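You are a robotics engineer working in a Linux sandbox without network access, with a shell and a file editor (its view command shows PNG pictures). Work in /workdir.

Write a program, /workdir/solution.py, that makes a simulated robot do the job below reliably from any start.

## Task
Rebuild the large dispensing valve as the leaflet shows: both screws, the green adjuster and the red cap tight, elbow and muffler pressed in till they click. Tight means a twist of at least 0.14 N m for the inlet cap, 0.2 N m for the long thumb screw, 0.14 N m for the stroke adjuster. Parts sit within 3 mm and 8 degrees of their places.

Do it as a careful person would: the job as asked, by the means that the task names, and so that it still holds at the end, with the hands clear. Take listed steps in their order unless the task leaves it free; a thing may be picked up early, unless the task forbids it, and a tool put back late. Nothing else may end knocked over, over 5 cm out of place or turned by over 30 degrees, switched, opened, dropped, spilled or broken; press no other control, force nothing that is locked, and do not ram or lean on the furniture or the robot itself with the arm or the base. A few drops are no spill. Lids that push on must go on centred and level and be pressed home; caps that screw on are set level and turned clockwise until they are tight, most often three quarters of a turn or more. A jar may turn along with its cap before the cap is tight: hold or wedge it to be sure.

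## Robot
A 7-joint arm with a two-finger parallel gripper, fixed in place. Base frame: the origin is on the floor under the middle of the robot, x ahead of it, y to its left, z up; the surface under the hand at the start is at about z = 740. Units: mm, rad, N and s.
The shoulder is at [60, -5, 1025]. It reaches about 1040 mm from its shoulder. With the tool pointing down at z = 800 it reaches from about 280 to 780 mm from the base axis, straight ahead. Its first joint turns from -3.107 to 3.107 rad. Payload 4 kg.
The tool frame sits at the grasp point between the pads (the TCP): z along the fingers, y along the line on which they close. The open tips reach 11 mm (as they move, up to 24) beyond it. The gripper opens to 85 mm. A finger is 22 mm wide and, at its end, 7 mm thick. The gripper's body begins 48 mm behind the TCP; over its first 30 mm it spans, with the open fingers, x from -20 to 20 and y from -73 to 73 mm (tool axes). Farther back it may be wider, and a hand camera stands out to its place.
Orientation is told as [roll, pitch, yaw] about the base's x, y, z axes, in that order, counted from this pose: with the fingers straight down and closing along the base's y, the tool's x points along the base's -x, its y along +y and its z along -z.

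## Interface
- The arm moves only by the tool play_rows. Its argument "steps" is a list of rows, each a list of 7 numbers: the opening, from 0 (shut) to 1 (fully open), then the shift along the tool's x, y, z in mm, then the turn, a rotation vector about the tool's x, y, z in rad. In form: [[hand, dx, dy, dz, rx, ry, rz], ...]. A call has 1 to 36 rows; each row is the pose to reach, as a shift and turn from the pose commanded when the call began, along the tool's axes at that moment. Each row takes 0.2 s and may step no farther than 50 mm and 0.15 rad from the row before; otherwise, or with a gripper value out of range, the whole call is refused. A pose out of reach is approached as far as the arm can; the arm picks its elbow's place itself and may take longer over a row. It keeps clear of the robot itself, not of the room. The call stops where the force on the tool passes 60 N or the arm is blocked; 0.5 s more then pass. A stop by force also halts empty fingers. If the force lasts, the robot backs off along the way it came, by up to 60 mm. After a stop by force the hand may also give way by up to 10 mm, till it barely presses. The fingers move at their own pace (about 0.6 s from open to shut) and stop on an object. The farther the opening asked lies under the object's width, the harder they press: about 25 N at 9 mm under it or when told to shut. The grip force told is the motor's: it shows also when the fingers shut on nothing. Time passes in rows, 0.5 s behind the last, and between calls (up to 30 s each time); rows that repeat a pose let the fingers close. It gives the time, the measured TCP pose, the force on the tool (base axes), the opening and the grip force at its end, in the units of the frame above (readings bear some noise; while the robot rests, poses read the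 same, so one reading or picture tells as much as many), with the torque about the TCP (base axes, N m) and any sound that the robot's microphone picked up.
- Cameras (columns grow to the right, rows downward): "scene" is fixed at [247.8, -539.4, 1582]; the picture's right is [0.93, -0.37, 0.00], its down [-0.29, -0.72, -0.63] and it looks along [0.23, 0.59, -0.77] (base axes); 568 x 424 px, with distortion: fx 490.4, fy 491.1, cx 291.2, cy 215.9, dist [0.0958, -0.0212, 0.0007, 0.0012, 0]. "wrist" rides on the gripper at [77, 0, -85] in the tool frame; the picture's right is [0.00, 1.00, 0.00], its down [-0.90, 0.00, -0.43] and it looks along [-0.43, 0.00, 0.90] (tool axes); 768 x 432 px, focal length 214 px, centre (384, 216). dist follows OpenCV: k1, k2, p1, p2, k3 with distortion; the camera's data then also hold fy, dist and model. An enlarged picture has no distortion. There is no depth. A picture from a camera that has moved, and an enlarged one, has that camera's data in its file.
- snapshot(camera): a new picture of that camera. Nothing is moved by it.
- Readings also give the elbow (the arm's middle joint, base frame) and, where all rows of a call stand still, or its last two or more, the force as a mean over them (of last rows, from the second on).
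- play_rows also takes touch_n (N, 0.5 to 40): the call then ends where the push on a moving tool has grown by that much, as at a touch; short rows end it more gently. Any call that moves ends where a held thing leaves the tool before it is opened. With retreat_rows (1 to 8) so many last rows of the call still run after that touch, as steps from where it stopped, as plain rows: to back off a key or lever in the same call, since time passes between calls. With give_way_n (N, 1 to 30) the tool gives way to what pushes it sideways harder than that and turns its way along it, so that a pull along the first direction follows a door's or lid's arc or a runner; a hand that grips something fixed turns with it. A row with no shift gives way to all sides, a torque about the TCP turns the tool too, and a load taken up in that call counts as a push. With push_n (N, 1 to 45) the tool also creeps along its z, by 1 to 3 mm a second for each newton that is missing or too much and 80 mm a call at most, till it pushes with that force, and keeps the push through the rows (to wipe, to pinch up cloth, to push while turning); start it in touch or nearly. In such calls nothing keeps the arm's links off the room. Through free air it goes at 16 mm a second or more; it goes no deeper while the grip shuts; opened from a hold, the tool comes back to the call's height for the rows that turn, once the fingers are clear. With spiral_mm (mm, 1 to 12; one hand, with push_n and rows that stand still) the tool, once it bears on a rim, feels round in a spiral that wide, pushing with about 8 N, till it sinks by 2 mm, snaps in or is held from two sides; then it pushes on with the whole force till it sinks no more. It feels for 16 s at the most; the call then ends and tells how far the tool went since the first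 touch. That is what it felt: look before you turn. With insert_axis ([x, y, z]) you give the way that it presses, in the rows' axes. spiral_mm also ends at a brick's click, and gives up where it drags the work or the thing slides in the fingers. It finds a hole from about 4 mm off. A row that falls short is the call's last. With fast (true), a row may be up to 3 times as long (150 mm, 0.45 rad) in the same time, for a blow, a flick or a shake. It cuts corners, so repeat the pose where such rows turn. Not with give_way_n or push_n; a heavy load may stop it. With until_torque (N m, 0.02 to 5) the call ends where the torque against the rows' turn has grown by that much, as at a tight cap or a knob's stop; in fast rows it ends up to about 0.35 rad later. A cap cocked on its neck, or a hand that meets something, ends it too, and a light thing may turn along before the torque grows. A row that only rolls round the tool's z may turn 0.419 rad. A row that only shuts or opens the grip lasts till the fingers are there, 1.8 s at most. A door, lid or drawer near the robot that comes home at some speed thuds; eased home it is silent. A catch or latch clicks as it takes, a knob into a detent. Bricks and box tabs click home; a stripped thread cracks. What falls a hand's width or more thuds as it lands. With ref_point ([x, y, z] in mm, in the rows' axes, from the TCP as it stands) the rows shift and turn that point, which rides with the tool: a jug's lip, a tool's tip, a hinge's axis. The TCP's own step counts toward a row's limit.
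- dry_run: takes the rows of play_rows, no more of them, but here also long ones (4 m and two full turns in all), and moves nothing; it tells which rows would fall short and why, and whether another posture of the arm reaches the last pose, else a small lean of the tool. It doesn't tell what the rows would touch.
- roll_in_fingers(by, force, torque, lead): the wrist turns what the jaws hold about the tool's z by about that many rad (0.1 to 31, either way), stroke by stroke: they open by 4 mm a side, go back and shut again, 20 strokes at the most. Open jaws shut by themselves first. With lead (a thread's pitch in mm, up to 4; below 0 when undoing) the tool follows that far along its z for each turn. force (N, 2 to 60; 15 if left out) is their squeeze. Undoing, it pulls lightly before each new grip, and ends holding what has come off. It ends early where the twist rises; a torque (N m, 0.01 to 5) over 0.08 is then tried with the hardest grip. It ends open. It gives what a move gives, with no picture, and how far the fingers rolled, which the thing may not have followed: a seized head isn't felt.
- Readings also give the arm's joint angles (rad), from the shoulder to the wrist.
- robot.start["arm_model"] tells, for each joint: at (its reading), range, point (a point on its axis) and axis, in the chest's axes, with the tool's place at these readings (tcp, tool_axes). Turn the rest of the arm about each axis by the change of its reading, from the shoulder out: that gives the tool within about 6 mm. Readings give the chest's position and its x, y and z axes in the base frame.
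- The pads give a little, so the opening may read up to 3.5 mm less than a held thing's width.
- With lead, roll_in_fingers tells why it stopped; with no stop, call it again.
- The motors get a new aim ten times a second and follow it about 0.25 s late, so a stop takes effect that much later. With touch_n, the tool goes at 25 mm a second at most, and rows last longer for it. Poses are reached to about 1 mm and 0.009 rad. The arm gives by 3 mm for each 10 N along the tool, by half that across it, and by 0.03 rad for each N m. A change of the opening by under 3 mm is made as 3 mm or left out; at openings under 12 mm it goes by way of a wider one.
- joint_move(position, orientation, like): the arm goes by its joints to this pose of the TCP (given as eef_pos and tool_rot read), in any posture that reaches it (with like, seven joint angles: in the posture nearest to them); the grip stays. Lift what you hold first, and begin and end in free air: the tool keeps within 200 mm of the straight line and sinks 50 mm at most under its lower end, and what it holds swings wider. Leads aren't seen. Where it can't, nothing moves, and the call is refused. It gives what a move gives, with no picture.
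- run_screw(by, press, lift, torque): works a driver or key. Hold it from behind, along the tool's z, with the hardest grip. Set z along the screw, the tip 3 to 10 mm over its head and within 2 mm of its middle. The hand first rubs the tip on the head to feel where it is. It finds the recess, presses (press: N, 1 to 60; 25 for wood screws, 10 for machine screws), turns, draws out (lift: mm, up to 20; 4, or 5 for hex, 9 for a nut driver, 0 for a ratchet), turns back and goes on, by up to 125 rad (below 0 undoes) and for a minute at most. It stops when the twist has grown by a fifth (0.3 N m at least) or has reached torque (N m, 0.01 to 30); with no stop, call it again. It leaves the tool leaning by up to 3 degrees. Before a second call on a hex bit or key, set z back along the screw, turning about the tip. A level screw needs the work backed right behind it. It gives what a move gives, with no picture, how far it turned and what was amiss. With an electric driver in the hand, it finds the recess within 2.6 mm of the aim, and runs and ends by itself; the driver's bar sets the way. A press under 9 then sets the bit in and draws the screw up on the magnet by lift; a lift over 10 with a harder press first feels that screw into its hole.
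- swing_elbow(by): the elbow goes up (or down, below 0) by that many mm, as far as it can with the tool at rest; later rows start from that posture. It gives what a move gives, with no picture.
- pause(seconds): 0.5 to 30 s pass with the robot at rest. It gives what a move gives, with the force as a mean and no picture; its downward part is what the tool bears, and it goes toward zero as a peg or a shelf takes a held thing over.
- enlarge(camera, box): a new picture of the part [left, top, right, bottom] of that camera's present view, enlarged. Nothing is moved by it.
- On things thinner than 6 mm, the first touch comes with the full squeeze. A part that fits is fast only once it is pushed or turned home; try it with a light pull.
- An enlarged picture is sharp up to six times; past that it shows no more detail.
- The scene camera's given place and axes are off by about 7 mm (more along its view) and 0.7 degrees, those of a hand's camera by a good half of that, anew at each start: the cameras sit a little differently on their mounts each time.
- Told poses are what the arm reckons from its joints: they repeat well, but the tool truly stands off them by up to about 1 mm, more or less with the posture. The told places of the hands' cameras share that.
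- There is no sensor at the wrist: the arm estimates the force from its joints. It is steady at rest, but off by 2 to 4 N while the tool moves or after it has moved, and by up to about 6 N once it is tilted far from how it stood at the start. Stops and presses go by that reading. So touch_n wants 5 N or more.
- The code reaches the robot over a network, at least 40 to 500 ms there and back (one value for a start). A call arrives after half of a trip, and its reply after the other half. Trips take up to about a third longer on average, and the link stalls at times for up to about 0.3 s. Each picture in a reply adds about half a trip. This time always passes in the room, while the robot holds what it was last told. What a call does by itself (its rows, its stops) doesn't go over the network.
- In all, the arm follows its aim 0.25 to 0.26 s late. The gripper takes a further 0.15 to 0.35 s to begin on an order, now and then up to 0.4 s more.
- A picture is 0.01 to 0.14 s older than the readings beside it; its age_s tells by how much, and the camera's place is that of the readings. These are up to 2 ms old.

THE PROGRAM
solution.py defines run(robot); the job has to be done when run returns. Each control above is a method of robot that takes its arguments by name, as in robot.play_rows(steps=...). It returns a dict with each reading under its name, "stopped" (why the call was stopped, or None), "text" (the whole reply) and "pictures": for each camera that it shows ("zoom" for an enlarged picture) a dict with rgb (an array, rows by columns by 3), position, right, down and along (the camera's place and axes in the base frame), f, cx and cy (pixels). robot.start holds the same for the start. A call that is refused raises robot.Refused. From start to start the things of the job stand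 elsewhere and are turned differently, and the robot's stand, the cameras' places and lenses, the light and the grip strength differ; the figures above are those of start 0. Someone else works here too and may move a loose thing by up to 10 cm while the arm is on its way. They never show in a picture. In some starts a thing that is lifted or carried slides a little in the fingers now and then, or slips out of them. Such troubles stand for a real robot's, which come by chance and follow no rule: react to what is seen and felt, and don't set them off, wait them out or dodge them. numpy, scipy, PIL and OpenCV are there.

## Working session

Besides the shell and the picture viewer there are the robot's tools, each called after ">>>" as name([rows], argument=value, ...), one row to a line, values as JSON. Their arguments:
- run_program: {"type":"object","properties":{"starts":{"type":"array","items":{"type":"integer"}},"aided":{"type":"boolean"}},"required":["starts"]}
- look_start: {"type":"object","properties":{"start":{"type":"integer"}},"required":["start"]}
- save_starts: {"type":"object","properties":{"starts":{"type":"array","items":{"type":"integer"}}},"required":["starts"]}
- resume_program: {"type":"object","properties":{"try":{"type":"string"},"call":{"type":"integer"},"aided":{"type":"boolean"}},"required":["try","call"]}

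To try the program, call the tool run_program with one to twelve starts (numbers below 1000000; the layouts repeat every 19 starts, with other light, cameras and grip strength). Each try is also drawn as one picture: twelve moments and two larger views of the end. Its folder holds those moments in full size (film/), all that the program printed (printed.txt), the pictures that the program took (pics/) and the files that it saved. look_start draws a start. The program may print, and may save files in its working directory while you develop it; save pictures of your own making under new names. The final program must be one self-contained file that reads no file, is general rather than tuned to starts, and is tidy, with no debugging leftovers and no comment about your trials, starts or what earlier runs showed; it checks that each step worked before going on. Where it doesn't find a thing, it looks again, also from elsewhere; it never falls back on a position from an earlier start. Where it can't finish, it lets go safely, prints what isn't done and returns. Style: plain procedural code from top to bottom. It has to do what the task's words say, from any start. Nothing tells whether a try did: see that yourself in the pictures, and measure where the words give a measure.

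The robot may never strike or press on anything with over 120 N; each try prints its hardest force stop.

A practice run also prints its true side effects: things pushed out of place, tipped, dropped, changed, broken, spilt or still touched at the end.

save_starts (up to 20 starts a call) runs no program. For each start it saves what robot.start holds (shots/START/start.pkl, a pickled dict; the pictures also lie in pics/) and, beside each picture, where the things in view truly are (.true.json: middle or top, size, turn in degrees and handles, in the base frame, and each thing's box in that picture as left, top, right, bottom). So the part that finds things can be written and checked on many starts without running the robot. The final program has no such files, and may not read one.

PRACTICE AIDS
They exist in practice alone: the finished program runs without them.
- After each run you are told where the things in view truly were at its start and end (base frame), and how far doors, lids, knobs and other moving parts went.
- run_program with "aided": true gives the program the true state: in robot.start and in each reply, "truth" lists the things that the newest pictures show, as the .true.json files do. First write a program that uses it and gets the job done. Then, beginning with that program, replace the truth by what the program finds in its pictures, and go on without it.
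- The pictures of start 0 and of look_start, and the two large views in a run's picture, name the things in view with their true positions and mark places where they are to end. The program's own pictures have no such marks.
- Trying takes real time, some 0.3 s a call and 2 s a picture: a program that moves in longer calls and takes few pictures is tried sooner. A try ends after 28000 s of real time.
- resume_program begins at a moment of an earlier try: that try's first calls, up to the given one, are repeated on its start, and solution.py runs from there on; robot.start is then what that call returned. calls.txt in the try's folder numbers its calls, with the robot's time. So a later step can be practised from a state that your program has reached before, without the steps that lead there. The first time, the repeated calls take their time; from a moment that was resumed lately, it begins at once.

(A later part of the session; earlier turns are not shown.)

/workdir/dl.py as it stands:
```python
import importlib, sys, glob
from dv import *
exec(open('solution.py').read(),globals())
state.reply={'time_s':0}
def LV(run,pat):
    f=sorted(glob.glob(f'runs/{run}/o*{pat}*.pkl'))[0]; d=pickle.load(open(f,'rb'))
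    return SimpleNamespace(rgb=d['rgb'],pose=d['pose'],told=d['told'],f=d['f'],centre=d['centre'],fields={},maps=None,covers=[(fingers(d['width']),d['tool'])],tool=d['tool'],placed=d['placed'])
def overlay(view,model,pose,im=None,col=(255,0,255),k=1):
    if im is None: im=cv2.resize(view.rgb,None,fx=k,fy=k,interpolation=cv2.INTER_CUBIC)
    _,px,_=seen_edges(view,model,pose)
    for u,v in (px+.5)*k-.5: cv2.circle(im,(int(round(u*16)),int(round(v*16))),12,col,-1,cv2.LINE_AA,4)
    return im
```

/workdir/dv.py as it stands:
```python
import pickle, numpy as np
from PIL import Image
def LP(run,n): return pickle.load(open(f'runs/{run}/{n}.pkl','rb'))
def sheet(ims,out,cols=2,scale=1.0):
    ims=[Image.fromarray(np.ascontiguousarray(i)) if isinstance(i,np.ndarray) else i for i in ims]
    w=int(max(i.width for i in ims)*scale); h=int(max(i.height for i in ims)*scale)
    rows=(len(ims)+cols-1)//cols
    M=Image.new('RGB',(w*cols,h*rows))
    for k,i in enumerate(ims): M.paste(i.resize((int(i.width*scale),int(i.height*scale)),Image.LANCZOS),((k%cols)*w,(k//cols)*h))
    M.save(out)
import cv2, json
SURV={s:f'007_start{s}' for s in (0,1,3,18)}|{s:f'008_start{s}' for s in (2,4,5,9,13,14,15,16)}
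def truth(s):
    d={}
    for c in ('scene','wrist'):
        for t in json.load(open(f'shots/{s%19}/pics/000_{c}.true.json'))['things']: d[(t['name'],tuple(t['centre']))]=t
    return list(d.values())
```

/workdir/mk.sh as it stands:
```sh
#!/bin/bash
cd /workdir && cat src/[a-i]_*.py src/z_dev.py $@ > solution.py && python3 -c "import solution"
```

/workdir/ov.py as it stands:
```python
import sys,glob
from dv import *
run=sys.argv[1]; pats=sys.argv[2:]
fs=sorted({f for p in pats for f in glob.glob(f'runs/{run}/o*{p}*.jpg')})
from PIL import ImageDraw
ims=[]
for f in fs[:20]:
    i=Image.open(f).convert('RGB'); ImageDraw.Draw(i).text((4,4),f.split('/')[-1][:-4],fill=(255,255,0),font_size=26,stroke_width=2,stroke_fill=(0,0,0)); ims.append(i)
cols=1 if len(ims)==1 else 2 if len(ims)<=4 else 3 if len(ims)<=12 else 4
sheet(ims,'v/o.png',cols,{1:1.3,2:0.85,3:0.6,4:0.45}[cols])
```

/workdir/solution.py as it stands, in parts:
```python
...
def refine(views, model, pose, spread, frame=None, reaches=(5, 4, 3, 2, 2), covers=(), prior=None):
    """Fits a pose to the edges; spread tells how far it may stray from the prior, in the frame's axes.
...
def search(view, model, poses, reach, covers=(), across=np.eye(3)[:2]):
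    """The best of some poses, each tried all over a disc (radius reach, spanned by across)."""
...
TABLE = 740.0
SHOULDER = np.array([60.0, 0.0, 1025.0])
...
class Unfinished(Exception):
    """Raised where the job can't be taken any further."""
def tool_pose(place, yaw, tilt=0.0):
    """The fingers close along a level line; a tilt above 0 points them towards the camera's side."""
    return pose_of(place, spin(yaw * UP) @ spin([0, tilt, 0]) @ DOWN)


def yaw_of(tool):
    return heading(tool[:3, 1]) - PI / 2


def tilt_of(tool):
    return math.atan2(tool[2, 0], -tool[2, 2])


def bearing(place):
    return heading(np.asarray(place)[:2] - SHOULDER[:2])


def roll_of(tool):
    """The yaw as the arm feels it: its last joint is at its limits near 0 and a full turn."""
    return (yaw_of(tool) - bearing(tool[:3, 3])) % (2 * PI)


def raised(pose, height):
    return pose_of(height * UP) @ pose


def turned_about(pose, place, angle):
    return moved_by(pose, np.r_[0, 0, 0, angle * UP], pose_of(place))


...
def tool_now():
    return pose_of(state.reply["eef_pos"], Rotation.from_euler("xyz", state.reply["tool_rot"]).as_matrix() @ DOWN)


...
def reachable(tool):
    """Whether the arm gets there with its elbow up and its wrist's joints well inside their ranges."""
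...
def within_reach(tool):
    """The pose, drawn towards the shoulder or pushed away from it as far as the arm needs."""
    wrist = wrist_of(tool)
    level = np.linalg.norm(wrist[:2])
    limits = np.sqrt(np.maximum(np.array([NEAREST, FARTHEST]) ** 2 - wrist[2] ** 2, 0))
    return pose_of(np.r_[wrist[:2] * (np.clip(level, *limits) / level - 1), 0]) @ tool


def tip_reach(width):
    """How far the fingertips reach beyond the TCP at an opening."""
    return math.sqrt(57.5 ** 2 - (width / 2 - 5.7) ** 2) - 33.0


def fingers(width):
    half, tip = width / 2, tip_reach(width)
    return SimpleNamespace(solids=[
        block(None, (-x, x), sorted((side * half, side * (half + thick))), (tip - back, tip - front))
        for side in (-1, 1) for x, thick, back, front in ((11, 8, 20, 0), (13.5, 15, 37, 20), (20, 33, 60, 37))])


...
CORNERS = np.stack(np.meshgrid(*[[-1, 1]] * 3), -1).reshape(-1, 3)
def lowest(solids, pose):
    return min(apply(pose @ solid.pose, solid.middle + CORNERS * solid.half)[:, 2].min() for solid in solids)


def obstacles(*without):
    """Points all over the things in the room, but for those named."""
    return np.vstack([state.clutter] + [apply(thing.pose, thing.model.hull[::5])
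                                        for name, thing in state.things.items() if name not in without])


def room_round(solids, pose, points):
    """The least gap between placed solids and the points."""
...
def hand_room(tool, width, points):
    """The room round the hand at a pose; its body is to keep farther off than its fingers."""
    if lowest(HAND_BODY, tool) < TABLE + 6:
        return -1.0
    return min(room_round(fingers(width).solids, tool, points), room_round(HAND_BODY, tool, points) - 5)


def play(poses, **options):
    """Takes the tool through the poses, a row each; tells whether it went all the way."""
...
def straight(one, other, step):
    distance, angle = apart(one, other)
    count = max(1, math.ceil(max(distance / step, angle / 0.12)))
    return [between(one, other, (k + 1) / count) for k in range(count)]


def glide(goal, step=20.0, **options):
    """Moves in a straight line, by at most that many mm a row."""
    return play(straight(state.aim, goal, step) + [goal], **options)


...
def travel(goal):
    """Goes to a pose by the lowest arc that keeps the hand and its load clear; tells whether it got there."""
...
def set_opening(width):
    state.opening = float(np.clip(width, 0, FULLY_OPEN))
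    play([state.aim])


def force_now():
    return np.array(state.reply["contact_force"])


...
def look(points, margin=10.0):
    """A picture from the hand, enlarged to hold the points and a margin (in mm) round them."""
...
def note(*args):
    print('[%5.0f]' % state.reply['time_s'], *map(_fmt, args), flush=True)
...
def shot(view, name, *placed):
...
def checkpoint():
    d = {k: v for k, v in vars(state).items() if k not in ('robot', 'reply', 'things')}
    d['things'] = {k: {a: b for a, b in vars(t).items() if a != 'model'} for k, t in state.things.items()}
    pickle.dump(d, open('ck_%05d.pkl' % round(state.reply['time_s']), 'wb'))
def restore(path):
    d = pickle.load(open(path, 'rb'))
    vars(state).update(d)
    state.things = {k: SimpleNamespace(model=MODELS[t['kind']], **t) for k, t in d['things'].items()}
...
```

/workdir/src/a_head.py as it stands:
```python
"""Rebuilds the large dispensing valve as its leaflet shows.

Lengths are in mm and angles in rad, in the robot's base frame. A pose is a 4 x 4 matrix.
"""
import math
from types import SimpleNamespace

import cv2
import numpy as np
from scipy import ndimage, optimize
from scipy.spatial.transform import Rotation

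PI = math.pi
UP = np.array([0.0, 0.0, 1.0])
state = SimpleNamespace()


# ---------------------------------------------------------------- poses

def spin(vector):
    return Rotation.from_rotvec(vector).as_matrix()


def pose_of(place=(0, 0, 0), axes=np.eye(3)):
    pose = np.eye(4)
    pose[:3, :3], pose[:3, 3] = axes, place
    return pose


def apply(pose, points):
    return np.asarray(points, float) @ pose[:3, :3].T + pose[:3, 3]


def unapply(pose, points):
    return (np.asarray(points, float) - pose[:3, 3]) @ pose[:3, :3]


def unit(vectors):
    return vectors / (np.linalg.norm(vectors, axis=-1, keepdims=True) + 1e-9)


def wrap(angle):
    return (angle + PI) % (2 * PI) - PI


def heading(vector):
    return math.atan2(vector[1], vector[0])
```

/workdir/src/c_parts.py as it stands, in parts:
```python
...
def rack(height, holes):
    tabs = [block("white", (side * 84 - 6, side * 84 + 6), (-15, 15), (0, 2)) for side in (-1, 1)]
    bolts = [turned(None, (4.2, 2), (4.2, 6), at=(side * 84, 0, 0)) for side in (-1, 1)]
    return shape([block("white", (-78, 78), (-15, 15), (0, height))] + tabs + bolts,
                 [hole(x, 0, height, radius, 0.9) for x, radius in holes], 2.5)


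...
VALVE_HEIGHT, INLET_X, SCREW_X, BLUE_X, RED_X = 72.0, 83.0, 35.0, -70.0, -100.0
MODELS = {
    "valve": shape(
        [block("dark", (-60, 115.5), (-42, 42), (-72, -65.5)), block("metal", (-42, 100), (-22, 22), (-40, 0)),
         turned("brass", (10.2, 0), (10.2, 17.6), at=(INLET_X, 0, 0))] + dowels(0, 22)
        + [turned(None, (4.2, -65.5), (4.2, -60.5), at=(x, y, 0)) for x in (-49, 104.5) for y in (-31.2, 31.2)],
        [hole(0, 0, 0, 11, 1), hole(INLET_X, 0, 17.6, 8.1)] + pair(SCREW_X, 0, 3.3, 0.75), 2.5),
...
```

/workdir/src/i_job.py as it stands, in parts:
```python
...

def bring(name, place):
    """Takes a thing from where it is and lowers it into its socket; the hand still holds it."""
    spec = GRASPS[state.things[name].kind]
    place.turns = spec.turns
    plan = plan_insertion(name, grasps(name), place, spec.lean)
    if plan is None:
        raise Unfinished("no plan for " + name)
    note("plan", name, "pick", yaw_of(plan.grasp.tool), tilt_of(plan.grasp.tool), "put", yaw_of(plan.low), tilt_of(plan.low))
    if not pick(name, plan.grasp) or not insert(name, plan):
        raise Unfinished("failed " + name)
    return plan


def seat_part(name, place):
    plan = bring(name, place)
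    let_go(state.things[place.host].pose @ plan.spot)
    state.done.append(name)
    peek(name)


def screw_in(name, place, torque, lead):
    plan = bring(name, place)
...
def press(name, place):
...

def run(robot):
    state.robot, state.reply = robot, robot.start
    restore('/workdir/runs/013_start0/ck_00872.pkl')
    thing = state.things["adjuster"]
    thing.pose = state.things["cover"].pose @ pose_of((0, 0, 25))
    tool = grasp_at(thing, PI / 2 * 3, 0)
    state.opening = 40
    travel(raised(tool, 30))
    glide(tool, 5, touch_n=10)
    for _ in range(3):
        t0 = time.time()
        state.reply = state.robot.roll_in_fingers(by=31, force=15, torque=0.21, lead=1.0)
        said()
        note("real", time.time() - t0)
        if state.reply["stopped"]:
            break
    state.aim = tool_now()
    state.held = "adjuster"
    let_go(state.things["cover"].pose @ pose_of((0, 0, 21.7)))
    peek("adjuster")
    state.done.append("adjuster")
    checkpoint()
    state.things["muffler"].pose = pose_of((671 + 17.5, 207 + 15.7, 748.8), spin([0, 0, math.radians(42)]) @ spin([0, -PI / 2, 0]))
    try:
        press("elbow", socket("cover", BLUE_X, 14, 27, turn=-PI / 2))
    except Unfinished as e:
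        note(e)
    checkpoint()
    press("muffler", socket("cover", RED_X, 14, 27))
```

View /workdir/v/o.png

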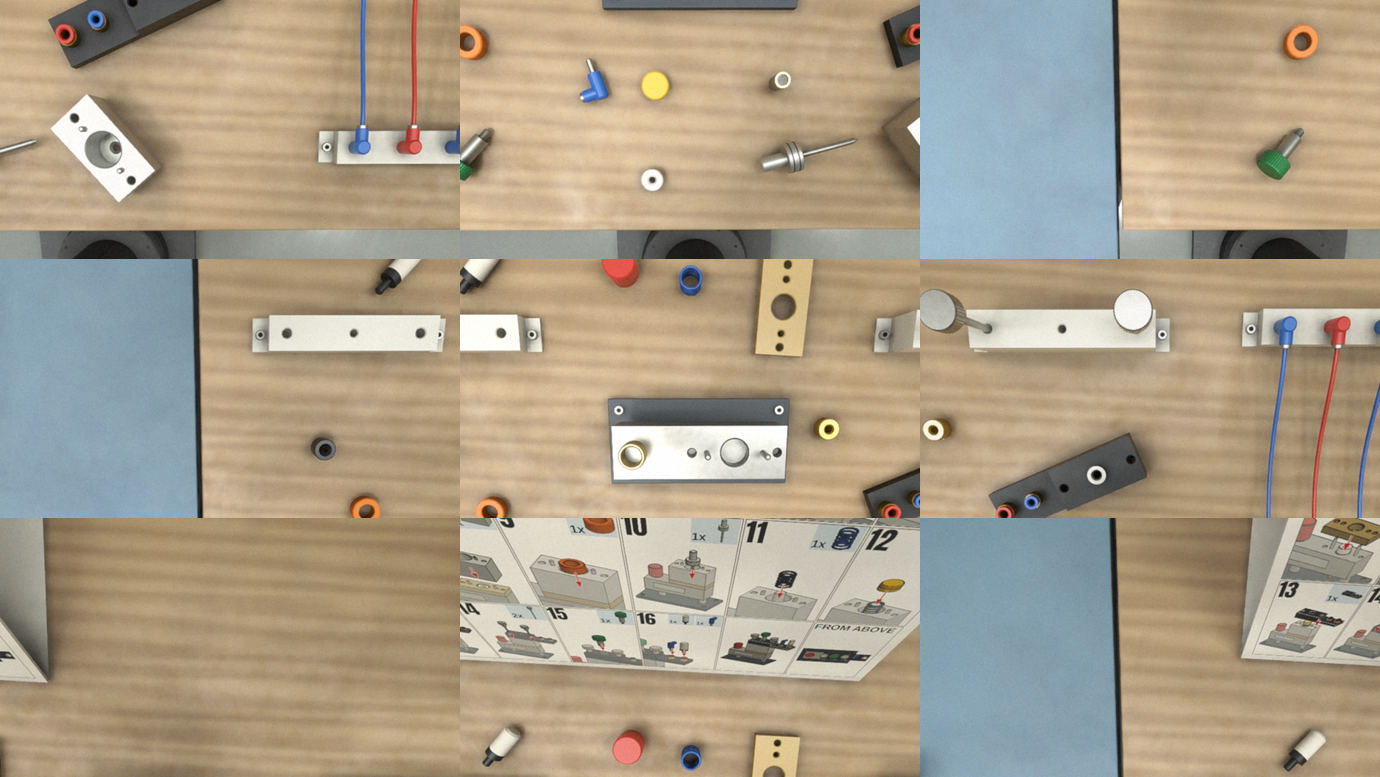

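```bash
cd /workdir && python3 - <<'EOF'
s=open('/workdir/src/i_job.py').read()
s=s.replace("pose_of((671 + 17.5, 207 + 15.7, 748.8), spin([0, 0, math.radians(42)]) @ spin([0, -PI / 2, 0]))","pose_of((671 - 15.7, 207 + 17.5, 748.8), spin([0, 0, math.radians(-48)]) @ spin([0, PI / 2, 0]))")
open('/workdir/src/i_job.py','w').write(s)
EOF
./mk.sh
```

```text
(no output)
```

>>> resume_program(try="013_start0", call=232)

```text
start 0: the program crashed; ended at 1004 s after 8 calls; force stops 0; side effects: none; picture: runs/014_start0/film.png
truly, at the start (base frame, mm): carbide seat middle [512.0, 265.0, 749.0], turned -171.0 degrees; lantern ring middle [531.0, -117.0, 747.0], turned -157.0 degrees; stem packing middle [322.0, 54.0, 746.0], turned 122.0 degrees; isolator plate middle [641.0, -68.0, 746.0], turned -3.0 degrees; air cylinder middle [353.0, -213.0, 767.0], turned 40.0 degrees; buffer ring middle [447.0, 218.0, 746.0], turned 150.0 degrees; closing spring middle [662.0, 16.0, 753.0], turned -165.0 degrees; spring cup middle [409.0, 49.0, 745.0], turned -129.0 degrees; cylinder cover middle [476.0, -241.0, 755.0], turned 113.0 degrees; inlet strainer middle [412.0, -65.0, 754.0], turned 67.0 degrees; needle piston middle [348.0, -96.0, 754.0], turned -165.0 degrees; inlet cap middle [674.0, 77.0, 755.0], turned 119.0 degrees; long thumb screw middle [618.0, -188.0, 803.0], turned -90.0 degrees; long thumb screw middle [618.0, -312.0, 803.0], turned -90.0 degrees; stroke adjuster middle [350.0, 227.0, 751.0], turned -41.0 degrees; air elbow middle [414.0, 110.0, 746.0], turned 109.0 degrees
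truly, at the end (base frame, mm): isolator plate middle [518.0, -20.0, 818.0], turned -90.0 degrees; air cylinder middle [518.0, -20.0, 851.0], turned 90.0 degrees; cylinder cover middle [518.0, -55.0, 885.0], turned -90.0 degrees; inlet cap middle [518.0, 62.0, 832.0], turned 12.0 degrees; long thumb screw middle [518.0, 15.0, 863.0], turned 168.0 degrees; long thumb screw middle [518.0, -55.0, 863.0], turned -175.0 degrees; stroke adjuster middle [518.0, -20.0, 917.0], turned 93.0 degrees; air elbow middle [414.0, 110.0, 746.0], turned 109.0 degrees; exhaust muffler middle [671.0, 207.0, 749.0], turned 42.0 degrees; leaflet middle [845.0, 56.0, 873.0], turned -93.0 degrees
[  950] {'stopped': None, 'time_s': 949.8, 'eef_pos': [517.8, -20.3, 956.0], 'tool_rot': [0.002, 0.011, -0.689], 'contact_force': [0.4, 0.3, 0.7], 'mean force': [0.42, 0.16, 0.49], 'ft_torque': [0.14, 0.17, -0.19], 'gripper_width': 42.1, 'finger_force': 0.1, 'fingers rolled': 17.977, 'strokes': 6}
[  950] real 240.69
[ 1001] {'stopped': 'the twist at the wrist rose to the torque asked for', 'time_s': 1000.8, 'eef_pos': [517.8, -20.3, 955.5], 'tool_rot': [-0.005, 0.0, 2.634], 'contact_force': [0.2, -1.2, -2.7], 'mean force': [0.18, -1.2, -2.43], 'ft_torque': [0.04, 0.12, -0.23], 'gripper_width': 41.6, 'finger_force': 0.0, 'fingers rolled': 6.964, 'strokes': 5}
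[ 1001] real 148.62
[ 1003] no plan for elbow
Traceback (most recent call last):
  File "solution.py", line 961, in run
    press("muffler", socket("cover", RED_X, 14, 27))
    ~~~~~^^^^^^^^^^^^^^^^^^^^^^^^^^^^^^^^^^^^^^^^^^^
  File "solution.py", line 913, in press
    plan = bring(name, place)
  File "solution.py", line 872, in bring
    raise Unfinished("no plan for " + name)
<run_path>.Unfinished: no plan for muffler
```

```bash
cd /workdir; cut -c1-420 runs/014_start0/printed.txt; python3 ov.py 014_start0 ""
```

```text
[  950] {'stopped': None, 'time_s': 949.8, 'eef_pos': [517.8, -20.3, 956.0], 'tool_rot': [0.002, 0.011, -0.689], 'contact_force': [0.4, 0.3, 0.7], 'mean force': [0.42, 0.16, 0.49], 'ft_torque': [0.14, 0.17, -0.19], 'gripper_width': 42.1, 'finger_force': 0.1, 'fingers rolled': 17.977, 'strokes': 6}
[  950] real 240.69
[ 1001] {'stopped': 'the twist at the wrist rose to the torque asked for', 'time_s': 1000.8, 'eef_pos': [517.8, -20.3, 955.5], 'tool_rot': [-0.005, 0.0, 2.634], 'contact_force': [0.2, -1.2, -2.7], 'mean force': [0.18, -1.2, -2.43], 'ft_torque': [0.04, 0.12, -0.23], 'gripper_width': 41.6, 'finger_force': 0.0, 'fingers rolled': 6.964, 'strokes': 5}
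[ 1001] real 148.62
[ 1003] no plan for elbow
Traceback (most recent call last):
  File "solution.py", line 961, in run
    press("muffler", socket("cover", RED_X, 14, 27))
    ~~~~~^^^^^^^^^^^^^^^^^^^^^^^^^^^^^^^^^^^^^^^^^^^
  File "solution.py", line 913, in press
    plan = bring(name, place)
  File "solution.py", line 872, in bring
    raise Unfinished("no plan for " + name)
<run_path>.Unfinished: no plan for muffler
```

```bash
cd /workdir
cat > src/h_handle.py <<'EOF'


# ---------------------------------------------------------------- planning grasps

def grasp_spec(width, height, x=0.0, turns=None, lean=0.0, squeeze=10.0):
    """Where a part is held, the turns that leave it in its place (None: any), and how far the hand may lean there."""
    return SimpleNamespace(width=width, point=np.array([x, 0, height]), turns=turns, lean=lean, squeeze=squeeze)


GRASPS = {
    "strainer": grasp_spec(14.3, 25), "cap": grasp_spec(28, 19), "seat": grasp_spec(21, 16),
    "lantern ring": grasp_spec(21, 13.5), "packing": grasp_spec(21, 10), "plate": grasp_spec(44, 9, turns=(0, PI)),
    "cylinder": grasp_spec(44, 30, turns=(0, PI)), "buffer ring": grasp_spec(28, 11, squeeze=3),
    "piston": grasp_spec(14, 84.5, lean=0.95), "spring": grasp_spec(19.7, 20), "cup": grasp_spec(25.2, 9),
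    "cover": grasp_spec(44, 12, x=-18, turns=(0,)), "screw": grasp_spec(24.8, 112.5, lean=0.95),
    "adjuster": grasp_spec(28.2, 45, lean=0.95), "elbow": grasp_spec(25.4, 28, x=6.2, turns=(0,), lean=0.95),
    "muffler": grasp_spec(17.1, 35, lean=0.95),
}
PAD_DEPTH, HOVER = 6.0, 14.0


def hull_of(thing):
    return apply(thing.pose, thing.model.hull)


def tips_height(tool, width):
    return lowest(fingers(width).solids, tool)


def grasp_at(thing, yaw, tilt):
    """The tool's pose that holds a thing at its grasp point, or as near over it as the table allows."""
    spec = GRASPS[thing.kind]
    tool = tool_pose((0, 0, 0), yaw, tilt)
    tool[:3, 3] = apply(thing.pose, spec.point) - (tip_reach(spec.width) - PAD_DEPTH) * tool[:3, 2]
    return raised(tool, max(0.0, TABLE + 2 - tips_height(tool, spec.width)))


def closing_yaws(thing):
    """The yaws at which the fingers can close on a thing."""
    if thing.kind == "elbow":
        across = thing.pose[:3, 0]
    elif GRASPS[thing.kind].turns:
        across = thing.pose[:3, 1]
    elif abs(thing.pose[2, 2]) < 0.9:
        across = np.cross(thing.pose[:3, 2], UP)
    else:
        return PI / 2 + np.arange(20) * PI / 10
    return heading(across) + np.array([-PI / 2, PI / 2])


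def open_width(thing, tool, points):
    """The widest handy opening for a grasp, and the room that it leaves."""
    width = GRASPS[thing.kind].width
    for spare in (24, 16, 10):
        room = min(hand_room(raised(tool, rise), width + spare, points) for rise in (0, 25, 55))
        if room > 5:
            break
    return width + spare, room


def grasps(thing, points):
    """The ways to take a thing, each with a cost for leaning and for lack of room."""
    points, found = points[np.linalg.norm(points[:, :2] - thing.pose[:2, 3], axis=1) < 380], []
    yaws = closing_yaws(thing)
    for yaw in yaws:
        for tilt in (0, 0.2, -0.2, 0.35, -0.35, 0.5, -0.5, 0.65, -0.65, 0.8, -0.8):
            tool = grasp_at(thing, yaw, tilt)
            if reachable(tool) and reachable(raised(tool, 55)):
                opening, room = open_width(thing, tool, points)
                if room > 1:
                    found.append(SimpleNamespace(tool=tool, opening=opening, grip=np.linalg.inv(tool) @ thing.pose,
                                                 cost=abs(tilt) + 3 / room + 0.08 * abs(roll_of(tool) - PI)))
                    if len(yaws) > 2 and thing.pose[2, 2] > 0:
                        break
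    return sorted(found, key=lambda grasp: grasp.cost)


def socket(host, x, seat, mouth, entry=None, turn=0.0, slack=1.5):
    """A place on a host, x along it, with the heights (in its frame) of the seated foot, the rim and the way in.

    The foot may stay above its seat by the slack, where a thread or a catch holds it up.
    """
    return SimpleNamespace(host=host, pose=pose_of((x, 0, seat), spin(turn * UP)), mouth=mouth, slack=slack,
                           rise=(mouth if entry is None else entry) - seat + HOVER)


def release_pose(kind, grip, goal, mouth):
    """The tool's pose that brings a held thing to its goal, or as near as the fingers may come to the mouth."""
    tool = goal @ np.linalg.inv(grip)
    return raised(tool, max(0.0, mouth + 2.5 - tips_height(tool, GRASPS[kind].width)))


def plan_insertion(kind, options, place, points, turns):
    """The cheapest pair of a grasp and a pose of the hand that puts a thing into a socket, or None."""
    host, spec, plans = state.things[place.host], GRASPS[kind], []
    for grasp in options:
        goal = host.pose @ place.pose
        tool = goal @ np.linalg.inv(grasp.grip)
        if abs(tilt_of(tool)) > spec.lean + 0.05 or abs(tool[2, 1]) > 0.1:
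            continue
        for turn in turns or PI / 2 + np.arange(8) * PI / 4 - yaw_of(tool):
            spot = turned_about(goal, goal[:3, 3], turn)
            low = release_pose(kind, grasp.grip, spot, host.pose[2, 3] + place.mouth)
            high = raised(spot, place.rise) @ np.linalg.inv(grasp.grip)
            if reachable(low) and reachable(high):
                cost = grasp.cost + 1.2 * abs(tilt_of(low)) + 0.2 * abs(wrap(yaw_of(low) - PI / 2))
                plans.append(SimpleNamespace(grasp=grasp, cost=cost, low=low, high=high, place=place,
                                             spot=np.linalg.inv(host.pose) @ spot))
    for plan in sorted(plans, key=lambda plan: plan.cost):
        if min(hand_room(tool, spec.width + 8, points) for tool in (plan.low, plan.high)) > 1.5:
            return plan
    return None


def plan_next(thing, place, points):
    """A plan that takes a thing into its socket or, failing that, stands a lying elbow in a rack."""
    options = grasps(thing, points)
    plan = plan_insertion(thing.kind, options, place, points, GRASPS[thing.kind].turns)
    if plan is None and thing.kind == "elbow" and thing.pose[2, 2] < 0.9:
        holes = [socket("tall rack", x, 31, 44) for x in (-62, 0, 62)] + [socket("low rack", 0, 6, 19)]
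        plans = [plan_insertion("elbow", options, hole_, points, None) for hole_ in holes if hole_.host in state.things]
        plans = [plan for plan in plans if plan and reachable(tool_pose(plan.high[:3, 3] + 60 * UP, PI))]
        plan = min(plans, key=lambda plan: plan.cost, default=None)
    return plan


def free_spots(points, near):
    """Some roomy places on the table that are easy to reach, the best first."""
    grid = np.stack(np.meshgrid(np.arange(300, 680, 15.0), np.arange(-330, 331, 15.0)), -1).reshape(-1, 2)
    radius = np.linalg.norm(grid - SHOULDER[:2], axis=1)
    room = np.minimum(spatial.cKDTree(points[:, :2]).query(grid)[0], 110)
    worth = room - 0.15 * np.abs(radius - 480) - 0.03 * np.linalg.norm(grid - near[:2], axis=1)
    spots = []
    for index in np.argsort(-worth):
        if all(np.linalg.norm(grid[index] - spot) > 70 for spot in spots) and len(spots) < 4:
            spots.append(grid[index])
    return spots


def plan_rest(thing, place, points):
    """A plan that sets a thing down elsewhere on the table, or another way up, so that it can go on from there."""
    options = grasps(thing, points)
    rests = [rest for rest in RESTS[thing.kind] if rest[2, 2] > thing.pose[2, 2] - 0.3]
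    for spot in free_spots(points, thing.pose[:3, 3]):
        plans = []
        for grasp in options[:12]:
            for rest in rests:
                across = (rest @ np.linalg.inv(grasp.grip))[:3, 1]
                if GRASPS[thing.kind].turns is None:
                    rest = rest @ pose_of(axes=spin(UP * (PI / 2 - heading(grasp.grip[1, :3]))))
                    across = (rest @ np.linalg.inv(grasp.grip))[:3, 1]
                for roll in np.arange(1, 8) * PI / 4:
                    turn = bearing(spot) + roll + PI / 2 - heading(across)
                    goal = pose_of(np.r_[spot, TABLE], spin(turn * UP)) @ rest
                    low = goal @ np.linalg.inv(grasp.grip)
                    if abs(across[2]) < 0.3 and abs(tilt_of(low)) < 0.95 and reachable(low):
                        plans.append(SimpleNamespace(grasp=grasp, low=low, goal=goal, cost=grasp.cost - 3 * rest[2, 2]
                                                     + abs(tilt_of(low)) + 0.1 * abs(roll - PI)))
        for plan in sorted(plans, key=lambda plan: plan.cost)[:16]:
            moved = SimpleNamespace(kind=thing.kind, pose=plan.goal)
            if (hand_room(plan.low, GRASPS[thing.kind].width + 8, points) > 5
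                    and room_round(thing.model.solids, plan.goal, points) > 10
                    and (thing.pose[2, 2] < -0.9 or plan_next(moved, place, points))):
                return plan
    return None


# ---------------------------------------------------------------- picking up and setting down

def refit(view, thing, reach):
    """Fits a resting thing to a picture near where it is thought to be; tells whether it is there."""
    level = len(closing_yaws(thing)) > 2
    poses = [turned_about(thing.pose, hull_of(thing).mean(axis=0), turn)
             for turn in ([0] if level else np.linspace(-0.12, 0.12, 5))]
    pose, score = search(view, thing.model, poses, reach, view.covers)
    pose, match = refine([view], thing.model, pose, (3, 3, 0.05, 0.002, 0.002, 0.002 if level else 0.1),
                         covers=view.covers)
    shot(view, "refit " + thing.kind, (thing.model, pose))
    note("refit", thing.kind, "score", score, "match", match, "moved", pose[:3, 3] - thing.pose[:3, 3])
    if match > 0.33:
        thing.pose = pose
    return match > 0.33


def pick(name, grasp):
    """Looks at a thing from over it, takes it and lifts it; tells whether it is in the hand."""
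    thing = state.things[name]
    spec = GRASPS[thing.kind]
    state.opening = grasp.opening
    depth = hull_of(thing)[:, 2].max() - tips_height(grasp.tool, spec.width)
    hover = within_reach(raised(grasp.tool, depth + 35))
    if not travel(hover) or not refit(look(hull_of(thing), 18), thing, 12):
        return False
    yaw = min(closing_yaws(thing), key=lambda yaw: abs(wrap(yaw - yaw_of(grasp.tool))))
    tool = grasp_at(thing, yaw, tilt_of(grasp.tool))
    play(straight(state.aim, raised(tool, depth + 10), 15))
    if not glide(tool, 5, touch_n=12):
        note("stopped on the way down", state.reply["text"])
        glide(hover)
        return False
    note("at grasp", tool_now()[:3, 3] - tool[:3, 3], force_now())
    set_opening(spec.width - spec.squeeze)
    note("closed", name, state.reply["gripper_width"], state.reply["finger_force"], force_now())
    state.held, state.grip = name, np.linalg.inv(tool_now()) @ thing.pose
    state.grip[:3, 3] -= [0, apply(state.grip, spec.point)[1], 0]
    glide(raised(state.aim, 55 if thing.kind == "screw" else 30), 15)
    return still_held()


def still_held():
    spec = GRASPS[state.things[state.held].kind]
    note("held?", state.reply["gripper_width"], state.reply["finger_force"], force_now())
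    if -4 < state.reply["gripper_width"] - spec.width < 2.5:
        return True
    state.held = None
    return False


def let_go(pose):
    thing = state.things[state.held]
    thing.pose, state.held = pose, None
    set_opening(GRASPS[thing.kind].width + 8)
    glide(raised(state.aim, max(10.0, hull_of(thing)[:, 2].max() + 15 - tips_height(state.aim, 0))), 15)


def measure_grip(view):
    """Fits the held thing to a picture."""
    thing, tool = state.things[state.held], tool_now()
    frame = pose_of(apply(tool @ state.grip, GRASPS[thing.kind].point), tool[:3, :3])
    pose, match = refine([view], thing.model, tool @ state.grip, (1.0, 0.3, 0.5, 0.005, 0.03, 0.005), frame,
                         (10, 7, 5, 3, 2), view.covers)
    grip = np.linalg.inv(tool) @ pose
    note("grip", thing.kind, "match", match, "change", grip[:3, 3] - state.grip[:3, 3],
         Rotation.from_matrix(grip[:3, :3] @ state.grip[:3, :3].T).as_rotvec())
    state.grip = grip


def set_down(name, plan):
    """Sets the held thing on the table."""
    if not travel(raised(plan.goal @ np.linalg.inv(state.grip), 20)) or not still_held():
        return False
    low = release_pose(state.things[name].kind, state.grip, raised(plan.goal, -0.5), TABLE - 1)
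    glide(low, 2.5, touch_n=6)
    note("set down", tool_now()[:3, 3] - low[:3, 3], force_now())
    let_go(plan.goal)
    return True


def insert(name, plan, push=10.0):
    """Carries the held thing over its socket, aims by a picture of both and lowers it."""
    thing, place = state.things[name], plan.place
    host = state.things[place.host]

    def over(host_pose):
        return raised(host_pose @ plan.spot, place.rise) @ np.linalg.inv(state.grip)

    if not travel(over(host.pose)) or not still_held():
        return False
    mouth = apply(host.pose, [place.pose[0, 3], 0, place.mouth])
    view = look(np.vstack([apply(tool_now() @ state.grip, thing.model.hull), mouth + 20 * CORNERS * [1, 1, 0]]), 12)
    measure_grip(view)
    covers = view.covers + [(thing.model, tool_now() @ state.grip)]
    covers += [(other.model, other.pose) for key, other in state.things.items() if key in state.done and key != place.host]
    host_pose, match = refine([view], host.model, host.pose, (0.5, 0.5, 0.05, 0.001, 0.001, 0.002), covers=covers)
    note("host", place.host, match, host_pose[:3, 3] - host.pose[:3, 3])
    shot(view, "insert " + name, (thing.model, tool_now() @ state.grip), (host.model, host_pose))
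    goal = host_pose @ plan.spot
    low = release_pose(thing.kind, state.grip, goal, host_pose[2, 3] + place.mouth)
    glide(raised(over(host_pose), 4 - HOVER), 5)
    note("aim error", tool_now()[:3, 3] - state.aim[:3, 3], force_now())
    reached = glide(low, 2.5, touch_n=push)
    foot = unapply(host_pose, (tool_now() @ state.grip)[:3, 3])
    note("lowered", name, reached, state.reply["stopped"], "foot", foot, "short", tool_now()[:3, 3] - low[:3, 3], force_now(),
         state.reply["text"].split("chest axes")[1][50:])
    return True
EOF
sed -i 's/from scipy import ndimage, optimize/from scipy import ndimage, optimize, spatial/' src/a_head.py
cat >> src/c_parts.py <<'EOF'


def resting(model, axes):
    """The pose in which a thing that is turned so rests on z = 0, with its middle over the origin."""
    points = model.hull @ axes.T
    return pose_of(-np.r_[(points.min(axis=0) + points.max(axis=0))[:2] / 2, points[:, 2].min()], axes)


def lying(slope=0.0, roll=0.0):
    return spin([0, PI / 2 - slope, 0]) @ spin(roll * UP)


STANDING, OVERTURNED = np.eye(3), spin([0, PI, 0])
WAYS_UP = {"piston": [lying()], "screw": [lying(0.089)], "adjuster": [lying(0.245), OVERTURNED],
           "elbow": [lying(roll=PI / 2), lying(roll=-PI / 2)], "muffler": [lying(), OVERTURNED],
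           "plate": [STANDING, OVERTURNED], "cylinder": [STANDING], "cover": [STANDING],
           "valve": [STANDING], "low rack": [STANDING], "tall rack": [STANDING]}
RESTS = {kind: [resting(model, axes) for axes in WAYS_UP.get(kind, [STANDING, lying(), OVERTURNED])]
         for kind, model in MODELS.items()}
EOF
python3 - <<'EOF'
s=open('/workdir/src/i_job.py').read()
a=s.index("def bring("); b=s.index("def seat_part(")
s=s[:a]+'''def bring(name, place):
    """Takes a thing from where it is and lowers it into its socket; the hand still holds it."""
    thing = state.things[name]
    for _ in range(4):
        t0 = time.process_time()
        plan = plan_next(thing, place, obstacles(name)) or plan_rest(thing, place, obstacles(name))
        if plan is None:
            raise Unfinished("no plan for " + name)
        note("plan", name, "pick", yaw_of(plan.grasp.tool), tilt_of(plan.grasp.tool), "put", plan.low[:3, 3], yaw_of(plan.low), tilt_of(plan.low), time.process_time() - t0)
        if not pick(name, plan.grasp):
            raise Unfinished("failed " + name)
        if not hasattr(plan, "place"):
            set_down(name, plan)
        elif insert(name, plan):
            if plan.place is place:
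                return plan
            let_go(state.things[plan.place.host].pose @ plan.spot)
    raise Unfinished("failed " + name)


'''+s[b:]
a=s.index("def run(robot):")
s=s[:a]+'''def run(robot):
    state.robot, state.reply = robot, robot.start
    restore('/workdir/runs/013_start0/ck_00872.pkl')
    thing = state.things["adjuster"]
    thing.pose = state.things["cover"].pose @ pose_of((0, 0, 25))
    state.done.append("adjuster")
    for k in ("screw 1", "screw 2"): state.things[k].model = MODELS["screw"]
    state.things["muffler"].pose = pose_of((671 - 15.7, 207 + 17.5, 748.8), spin([0, 0, math.radians(-48)]) @ spin([0, PI / 2, 0]))
    try:
        press("elbow", socket("cover", BLUE_X, 14, 27, turn=-PI / 2))
        state.done.append("elbow")
    except Unfinished as e:
        note(e)
    checkpoint()
    press("muffler", socket("cover", RED_X, 14, 27))
'''
open('/workdir/src/i_job.py','w').write(s)
EOF
./mk.sh; python3 - <<'EOF'
from dl import *
import time
restore('/workdir/runs/013_start0/ck_00872.pkl')
state.things["adjuster"].pose = state.things["cover"].pose @ pose_of((0, 0, 25))
state.things["muffler"].pose = pose_of((671 - 15.7, 207 + 17.5, 748.8), spin([0, 0, math.radians(-48)]) @ spin([0, PI / 2, 0]))
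for name,place in (("elbow", socket("cover", BLUE_X, 14, 27, turn=-PI / 2)),("muffler", socket("cover", RED_X, 14, 27))):
    thing=state.things[name]
    for k in range(3):
        t0=time.time()
        plan = plan_next(thing, place, obstacles(name)) or plan_rest(thing, place, obstacles(name))
        note("plan", name, "pick", yaw_of(plan.grasp.tool), tilt_of(plan.grasp.tool), "put", plan.low[:3, 3], yaw_of(plan.low), tilt_of(plan.low), time.time() - t0, getattr(plan,'place',None) and plan.place.host)
        thing.pose=plan.goal if hasattr(plan,'goal') else state.things[plan.place.host].pose @ plan.spot
        if getattr(plan,'place',None) is place: break
EOF
```

```text
[    0] plan elbow pick -2.81 0.00 put [470.91, 227.75, 766.07] -3.44 0.00 1.10 None
[    0] plan elbow pick -0.29 -0.65 put [524.51, -110.32, 923.22] -1.57 0.92 0.39 cover
[    0] plan muffler pick -0.84 0.00 put [468.99, 228.33, 767.28] -3.44 0.00 1.42 None
[    0] plan muffler pick -0.29 -0.65 put [504.7, -132.62, 930.44] -2.36 0.92 0.40 cover
```

>>> resume_program(try="013_start0", call=232)

```text
start 0: the program ran to its end; ended at 1038 s after 92 calls; force stops 0; side effects: none; picture: runs/015_start0/film.png
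truly, at the start (base frame, mm): carbide seat middle [512.0, 265.0, 749.0], turned -171.0 degrees; lantern ring middle [531.0, -117.0, 747.0], turned -157.0 degrees; stem packing middle [322.0, 54.0, 746.0], turned 122.0 degrees; isolator plate middle [641.0, -68.0, 746.0], turned -3.0 degrees; air cylinder middle [353.0, -213.0, 767.0], turned 40.0 degrees; buffer ring middle [447.0, 218.0, 746.0], turned 150.0 degrees; closing spring middle [662.0, 16.0, 753.0], turned -165.0 degrees; spring cup middle [409.0, 49.0, 745.0], turned -129.0 degrees; cylinder cover middle [476.0, -241.0, 755.0], turned 113.0 degrees; inlet strainer middle [412.0, -65.0, 754.0], turned 67.0 degrees; needle piston middle [348.0, -96.0, 754.0], turned -165.0 degrees; inlet cap middle [674.0, 77.0, 755.0], turned 119.0 degrees; long thumb screw middle [618.0, -188.0, 803.0], turned -90.0 degrees; long thumb screw middle [618.0, -312.0, 803.0], turned -90.0 degrees; stroke adjuster middle [350.0, 227.0, 751.0], turned -41.0 degrees; air elbow middle [414.0, 110.0, 746.0], turned 109.0 degrees
truly, at the end (base frame, mm): isolator plate middle [518.0, -20.0, 818.0], turned -90.0 degrees; air cylinder middle [518.0, -20.0, 851.0], turned 90.0 degrees; cylinder cover middle [518.0, -55.0, 885.0], turned -90.0 degrees; inlet cap middle [518.0, 62.0, 832.0], turned 12.0 degrees; long thumb screw middle [518.0, 15.0, 863.0], turned 168.0 degrees; long thumb screw middle [518.0, -55.0, 863.0], turned -175.0 degrees; stroke adjuster middle [518.0, -20.0, 921.0], turned 88.0 degrees; air elbow middle [524.0, -90.0, 903.0], turned -87.0 degrees; exhaust muffler middle [518.0, -120.0, 908.0], turned -147.0 degrees; blue elbow middle [616.0, -440.0, 765.0], turned 90.0 degrees; leaflet middle [845.0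, 56.0, 873.0], turned -93.0 degrees
1 [-0.4, -0.9, 3.1] [] 0.0, 1.0]]
[  938] -0.31 [-1.0, -0.5, 7.0] [] 0.0, 1.0]]
[  939] -0.31 [-0.3, -0.2, 8.8] [] 0.0, 1.0]]
[  940] -0.51 [-1.1, -0.1, 12.2] [] 03, 0.0001, 1.0]]
[  942] -1.21 [-1.5, 1.8, 14.7] ['snap'] 04, 0.0001, 1.0]]
heard: snap
[  943] -1.21 [-3.0, 1.1, 18.6] [] 05, 0.0001, 1.0]]
[  944] -1.21 [-1.6, 2.5, 21.9] [] 05, 0.0001, 1.0]]
[  945] -1.21 [-3.0, 1.7, 26.0] [] 06, 0.0001, 1.0]]
[  947] -1.21 [-3.7, 2.2, 29.9] [] 07, 0.0001, 1.0]]
[  948] -1.31 [-4.5, 2.6, 33.8] [] 08, 0.0002, 1.0]]
[  949] -1.31 [-5.2, 3.0, 37.4] [] 09, 0.0002, 1.0]]
[  952] plan muffler pick -0.84 0.00 put [468.99, 228.33, 767.28] -3.44 0.00 1.36
[  963] refit muffler score 0.51 match 0.66 moved [0.02, -1.87, -0.0]
[  966] at grasp [0.13, -0.23, -0.21] [0.6, -1.0, 0.5]
[  968] closed muffler 16.70 18.90 [0.6, -0.8, 0.2]
[  969] held? 16.50 19.00 [1.2, -1.4, -2.0]
[  976] held? 16.50 18.80 [0.5, -1.0, -1.4]
[  978] set down [0.68, -0.54, 0.83] [0.5, -1.1, 0.2]
[  981] plan muffler pick -0.29 -0.65 put [504.7, -132.62, 930.44] -2.36 0.92 0.43
[  989] refit muffler score 0.46 match 0.57 moved [3.03, -0.75, 0.0]
[  993] at grasp [0.44, -0.35, 0.7] [0.7, -2.7, 0.2]
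[  994] closed muffler 16.70 21.50 [0.5, -2.8, 0.3]
[  995] held? 16.70 21.30 [1.5, -2.8, -0.6]
[ 1004] held? 16.70 21.50 [1.2, -1.7, -1.1]
[ 1004] grip muffler match 0.51 change [0.81, 0.0, -0.41] [-0.001, -0.013, -0.001]
[ 1004] host cover 0.46 [0.2, -0.32, -0.0]
[ 1006] aim error [0.18, -0.5, -0.52] [0.7, -0.2, -0.1]
[ 1008] lowered muffler True None foot [-100.35, 0.37, 14.25] short [-0.22, -0.4, 0.28] [0.4, -1.6, 3.8] 0]]
[ 1008] {'stopped': None, 'time_s': 1008.1, 'eef_pos': [503.6, -134.4, 929.1], 'tool_rot': [-0.009, 0.93, -2.363], 'contact_force': [0.4, -1.6, 3.8], 'ft_torque': [-0.04, 0.02, -0.07], 'gripper_width': 16.7, 'finger_force': 21.3, "joints allow a turn about the tool's z of": [5.585, -0.524]}
[ 1021] 1.87 [0.8, -1.1, 0.2] [] 0]]
[ 1022] 0.47 [0.6, -0.8, 2.5] [] 0]]
[ 1024] 0.37 [0.5, -0.7, 5.2] [] 0.0, 1.0]]
[ 1025] 0.27 [0.5, -0.5, 8.6] [] 0.0, 1.0]]
[ 1026] 0.17 [0.6, -0.4, 12.5] [] 02, 0.0001, 1.0]]
[ 1027] -0.83 [0.0, 1.0, 14.4] ['snap'] 03, 0.0001, 1.0]]
heard: snap
[ 1029] -0.83 [-1.5, 1.8, 18.1] [] 04, 0.0001, 1.0]]
[ 1030] -0.83 [-0.1, 1.6, 21.9] [] 04, 0.0001, 1.0]]
[ 1031] -0.93 [-0.7, 2.3, 25.7] [] 05, 0.0002, 1.0]]
[ 1032] -0.93 [-1.2, 2.8, 29.8] [] 06, 0.0002, 1.0]]
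[ 1034] -0.93 [-1.9, 3.5, 33.7] [] 06, 0.0002, 1.0]]
[ 1035] -0.93 [-2.6, 4.1, 37.6] [] 07, 0.0003, 1.0]]
```

```bash
cd /workdir; cut -c1-320 runs/015_start0/printed.txt; python3 ov.py 015_start0 ""
```

```text
[  872] plan elbow pick -2.81 0.00 put [470.91, 227.75, 766.07] -3.44 0.00 1.16
[  880] refit elbow score 0.46 match 0.44 moved [-0.56, 0.19, 0.0]
[  883] at grasp [0.27, 0.42, 0.03] [-0.2, -0.5, -2.0]
[  885] closed elbow 25.70 21.40 [0.0, -0.3, -2.1]
[  886] held? 25.70 21.50 [-0.2, 0.8, -0.9]
[  888] held? 25.70 20.80 [-1.0, -1.6, -0.9]
[  891] set down [0.07, 0.52, 0.14] [-1.1, 0.4, -0.3]
[  893] plan elbow pick -0.29 -0.65 put [524.51, -110.32, 923.22] -1.57 0.92 0.47
[  901] refit elbow score 0.48 match 0.48 moved [2.4, 0.64, 0.0]
[  905] at grasp [0.43, -0.52, -0.32] [1.4, -1.4, -0.6]
[  906] closed elbow 25.70 22.70 [1.4, -1.6, -0.6]
[  907] held? 25.70 22.70 [1.1, -2.5, -0.5]
[  915] held? 25.70 23.00 [-1.6, 0.4, -1.4]
[  915] grip elbow match 0.42 change [0.67, 0.23, 0.35] [-0.0, 0.014, -0.001]
[  915] host cover 0.42 [0.04, -0.32, -0.0]
[  917] aim error [-0.06, 0.29, -0.57] [0.1, 0.3, 0.2]
[  919] lowered elbow True None foot [-69.71, -0.28, 14.71] short [0.138, 0.094, 0.054] [1.0, -0.8, -1.3] 0]]
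[  919] {'stopped': None, 'time_s': 919.3, 'eef_pos': [524.4, -110.3, 923.3], 'tool_rot': [0.002, 0.915, -1.572], 'contact_force': [1.0, -0.8, -1.3], 'ft_torque': [0.09, 0.26, 0.02], 'gripper_width': 25.7, 'finger_force': 22.0, "joints allow a turn about the tool's z of": [5.76, -1.92]}
[  934] 1.79 [0.1, -0.9, -2.2] [] 0]]
[  935] -0.11 [0.1, -1.5, -0.3] [] 0]]
[  936] -0.21 [-0.4, -0.9, 3.1] [] 0.0, 1.0]]
[  938] -0.31 [-1.0, -0.5, 7.0] [] 0.0, 1.0]]
[  939] -0.31 [-0.3, -0.2, 8.8] [] 0.0, 1.0]]
[  940] -0.51 [-1.1, -0.1, 12.2] [] 03, 0.0001, 1.0]]
[  942] -1.21 [-1.5, 1.8, 14.7] ['snap'] 04, 0.0001, 1.0]]
heard: snap
[  943] -1.21 [-3.0, 1.1, 18.6] [] 05, 0.0001, 1.0]]
[  944] -1.21 [-1.6, 2.5, 21.9] [] 05, 0.0001, 1.0]]
[  945] -1.21 [-3.0, 1.7, 26.0] [] 06, 0.0001, 1.0]]
[  947] -1.21 [-3.7, 2.2, 29.9] [] 07, 0.0001, 1.0]]
[  948] -1.31 [-4.5, 2.6, 33.8] [] 08, 0.0002, 1.0]]
[  949] -1.31 [-5.2, 3.0, 37.4] [] 09, 0.0002, 1.0]]
[  952] plan muffler pick -0.84 0.00 put [468.99, 228.33, 767.28] -3.44 0.00 1.36
[  963] refit muffler score 0.51 match 0.66 moved [0.02, -1.87, -0.0]
[  966] at grasp [0.13, -0.23, -0.21] [0.6, -1.0, 0.5]
[  968] closed muffler 16.70 18.90 [0.6, -0.8, 0.2]
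[  969] held? 16.50 19.00 [1.2, -1.4, -2.0]
[  976] held? 16.50 18.80 [0.5, -1.0, -1.4]
[  978] set down [0.68, -0.54, 0.83] [0.5, -1.1, 0.2]
[  981] plan muffler pick -0.29 -0.65 put [504.7, -132.62, 930.44] -2.36 0.92 0.43
[  989] refit muffler score 0.46 match 0.57 moved [3.03, -0.75, 0.0]
[  993] at grasp [0.44, -0.35, 0.7] [0.7, -2.7, 0.2]
[  994] closed muffler 16.70 21.50 [0.5, -2.8, 0.3]
[  995] held? 16.70 21.30 [1.5, -2.8, -0.6]
[ 1004] held? 16.70 21.50 [1.2, -1.7, -1.1]
[ 1004] grip muffler match 0.51 change [0.81, 0.0, -0.41] [-0.001, -0.013, -0.001]
[ 1004] host cover 0.46 [0.2, -0.32, -0.0]
[ 1006] aim error [0.18, -0.5, -0.52] [0.7, -0.2, -0.1]
[ 1008] lowered muffler True None foot [-100.35, 0.37, 14.25] short [-0.22, -0.4, 0.28] [0.4, -1.6, 3.8] 0]]
[ 1008] {'stopped': None, 'time_s': 1008.1, 'eef_pos': [503.6, -134.4, 929.1], 'tool_rot': [-0.009, 0.93, -2.363], 'contact_force': [0.4, -1.6, 3.8], 'ft_torque': [-0.04, 0.02, -0.07], 'gripper_width': 16.7, 'finger_force': 21.3, "joints allow a turn about the tool's z of": [5.585, -0.524]}
[ 1021] 1.87 [0.8, -1.1, 0.2] [] 0]]
[ 1022] 0.47 [0.6, -0.8, 2.5] [] 0]]
[ 1024] 0.37 [0.5, -0.7, 5.2] [] 0.0, 1.0]]
[ 1025] 0.27 [0.5, -0.5, 8.6] [] 0.0, 1.0]]
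[ 1026] 0.17 [0.6, -0.4, 12.5] [] 02, 0.0001, 1.0]]
[ 1027] -0.83 [0.0, 1.0, 14.4] ['snap'] 03, 0.0001, 1.0]]
heard: snap
[ 1029] -0.83 [-1.5, 1.8, 18.1] [] 04, 0.0001, 1.0]]
[ 1030] -0.83 [-0.1, 1.6, 21.9] [] 04, 0.0001, 1.0]]
[ 1031] -0.93 [-0.7, 2.3, 25.7] [] 05, 0.0002, 1.0]]
[ 1032] -0.93 [-1.2, 2.8, 29.8] [] 06, 0.0002, 1.0]]
[ 1034] -0.93 [-1.9, 3.5, 33.7] [] 06, 0.0002, 1.0]]
[ 1035] -0.93 [-2.6, 4.1, 37.6] [] 07, 0.0003, 1.0]]
```

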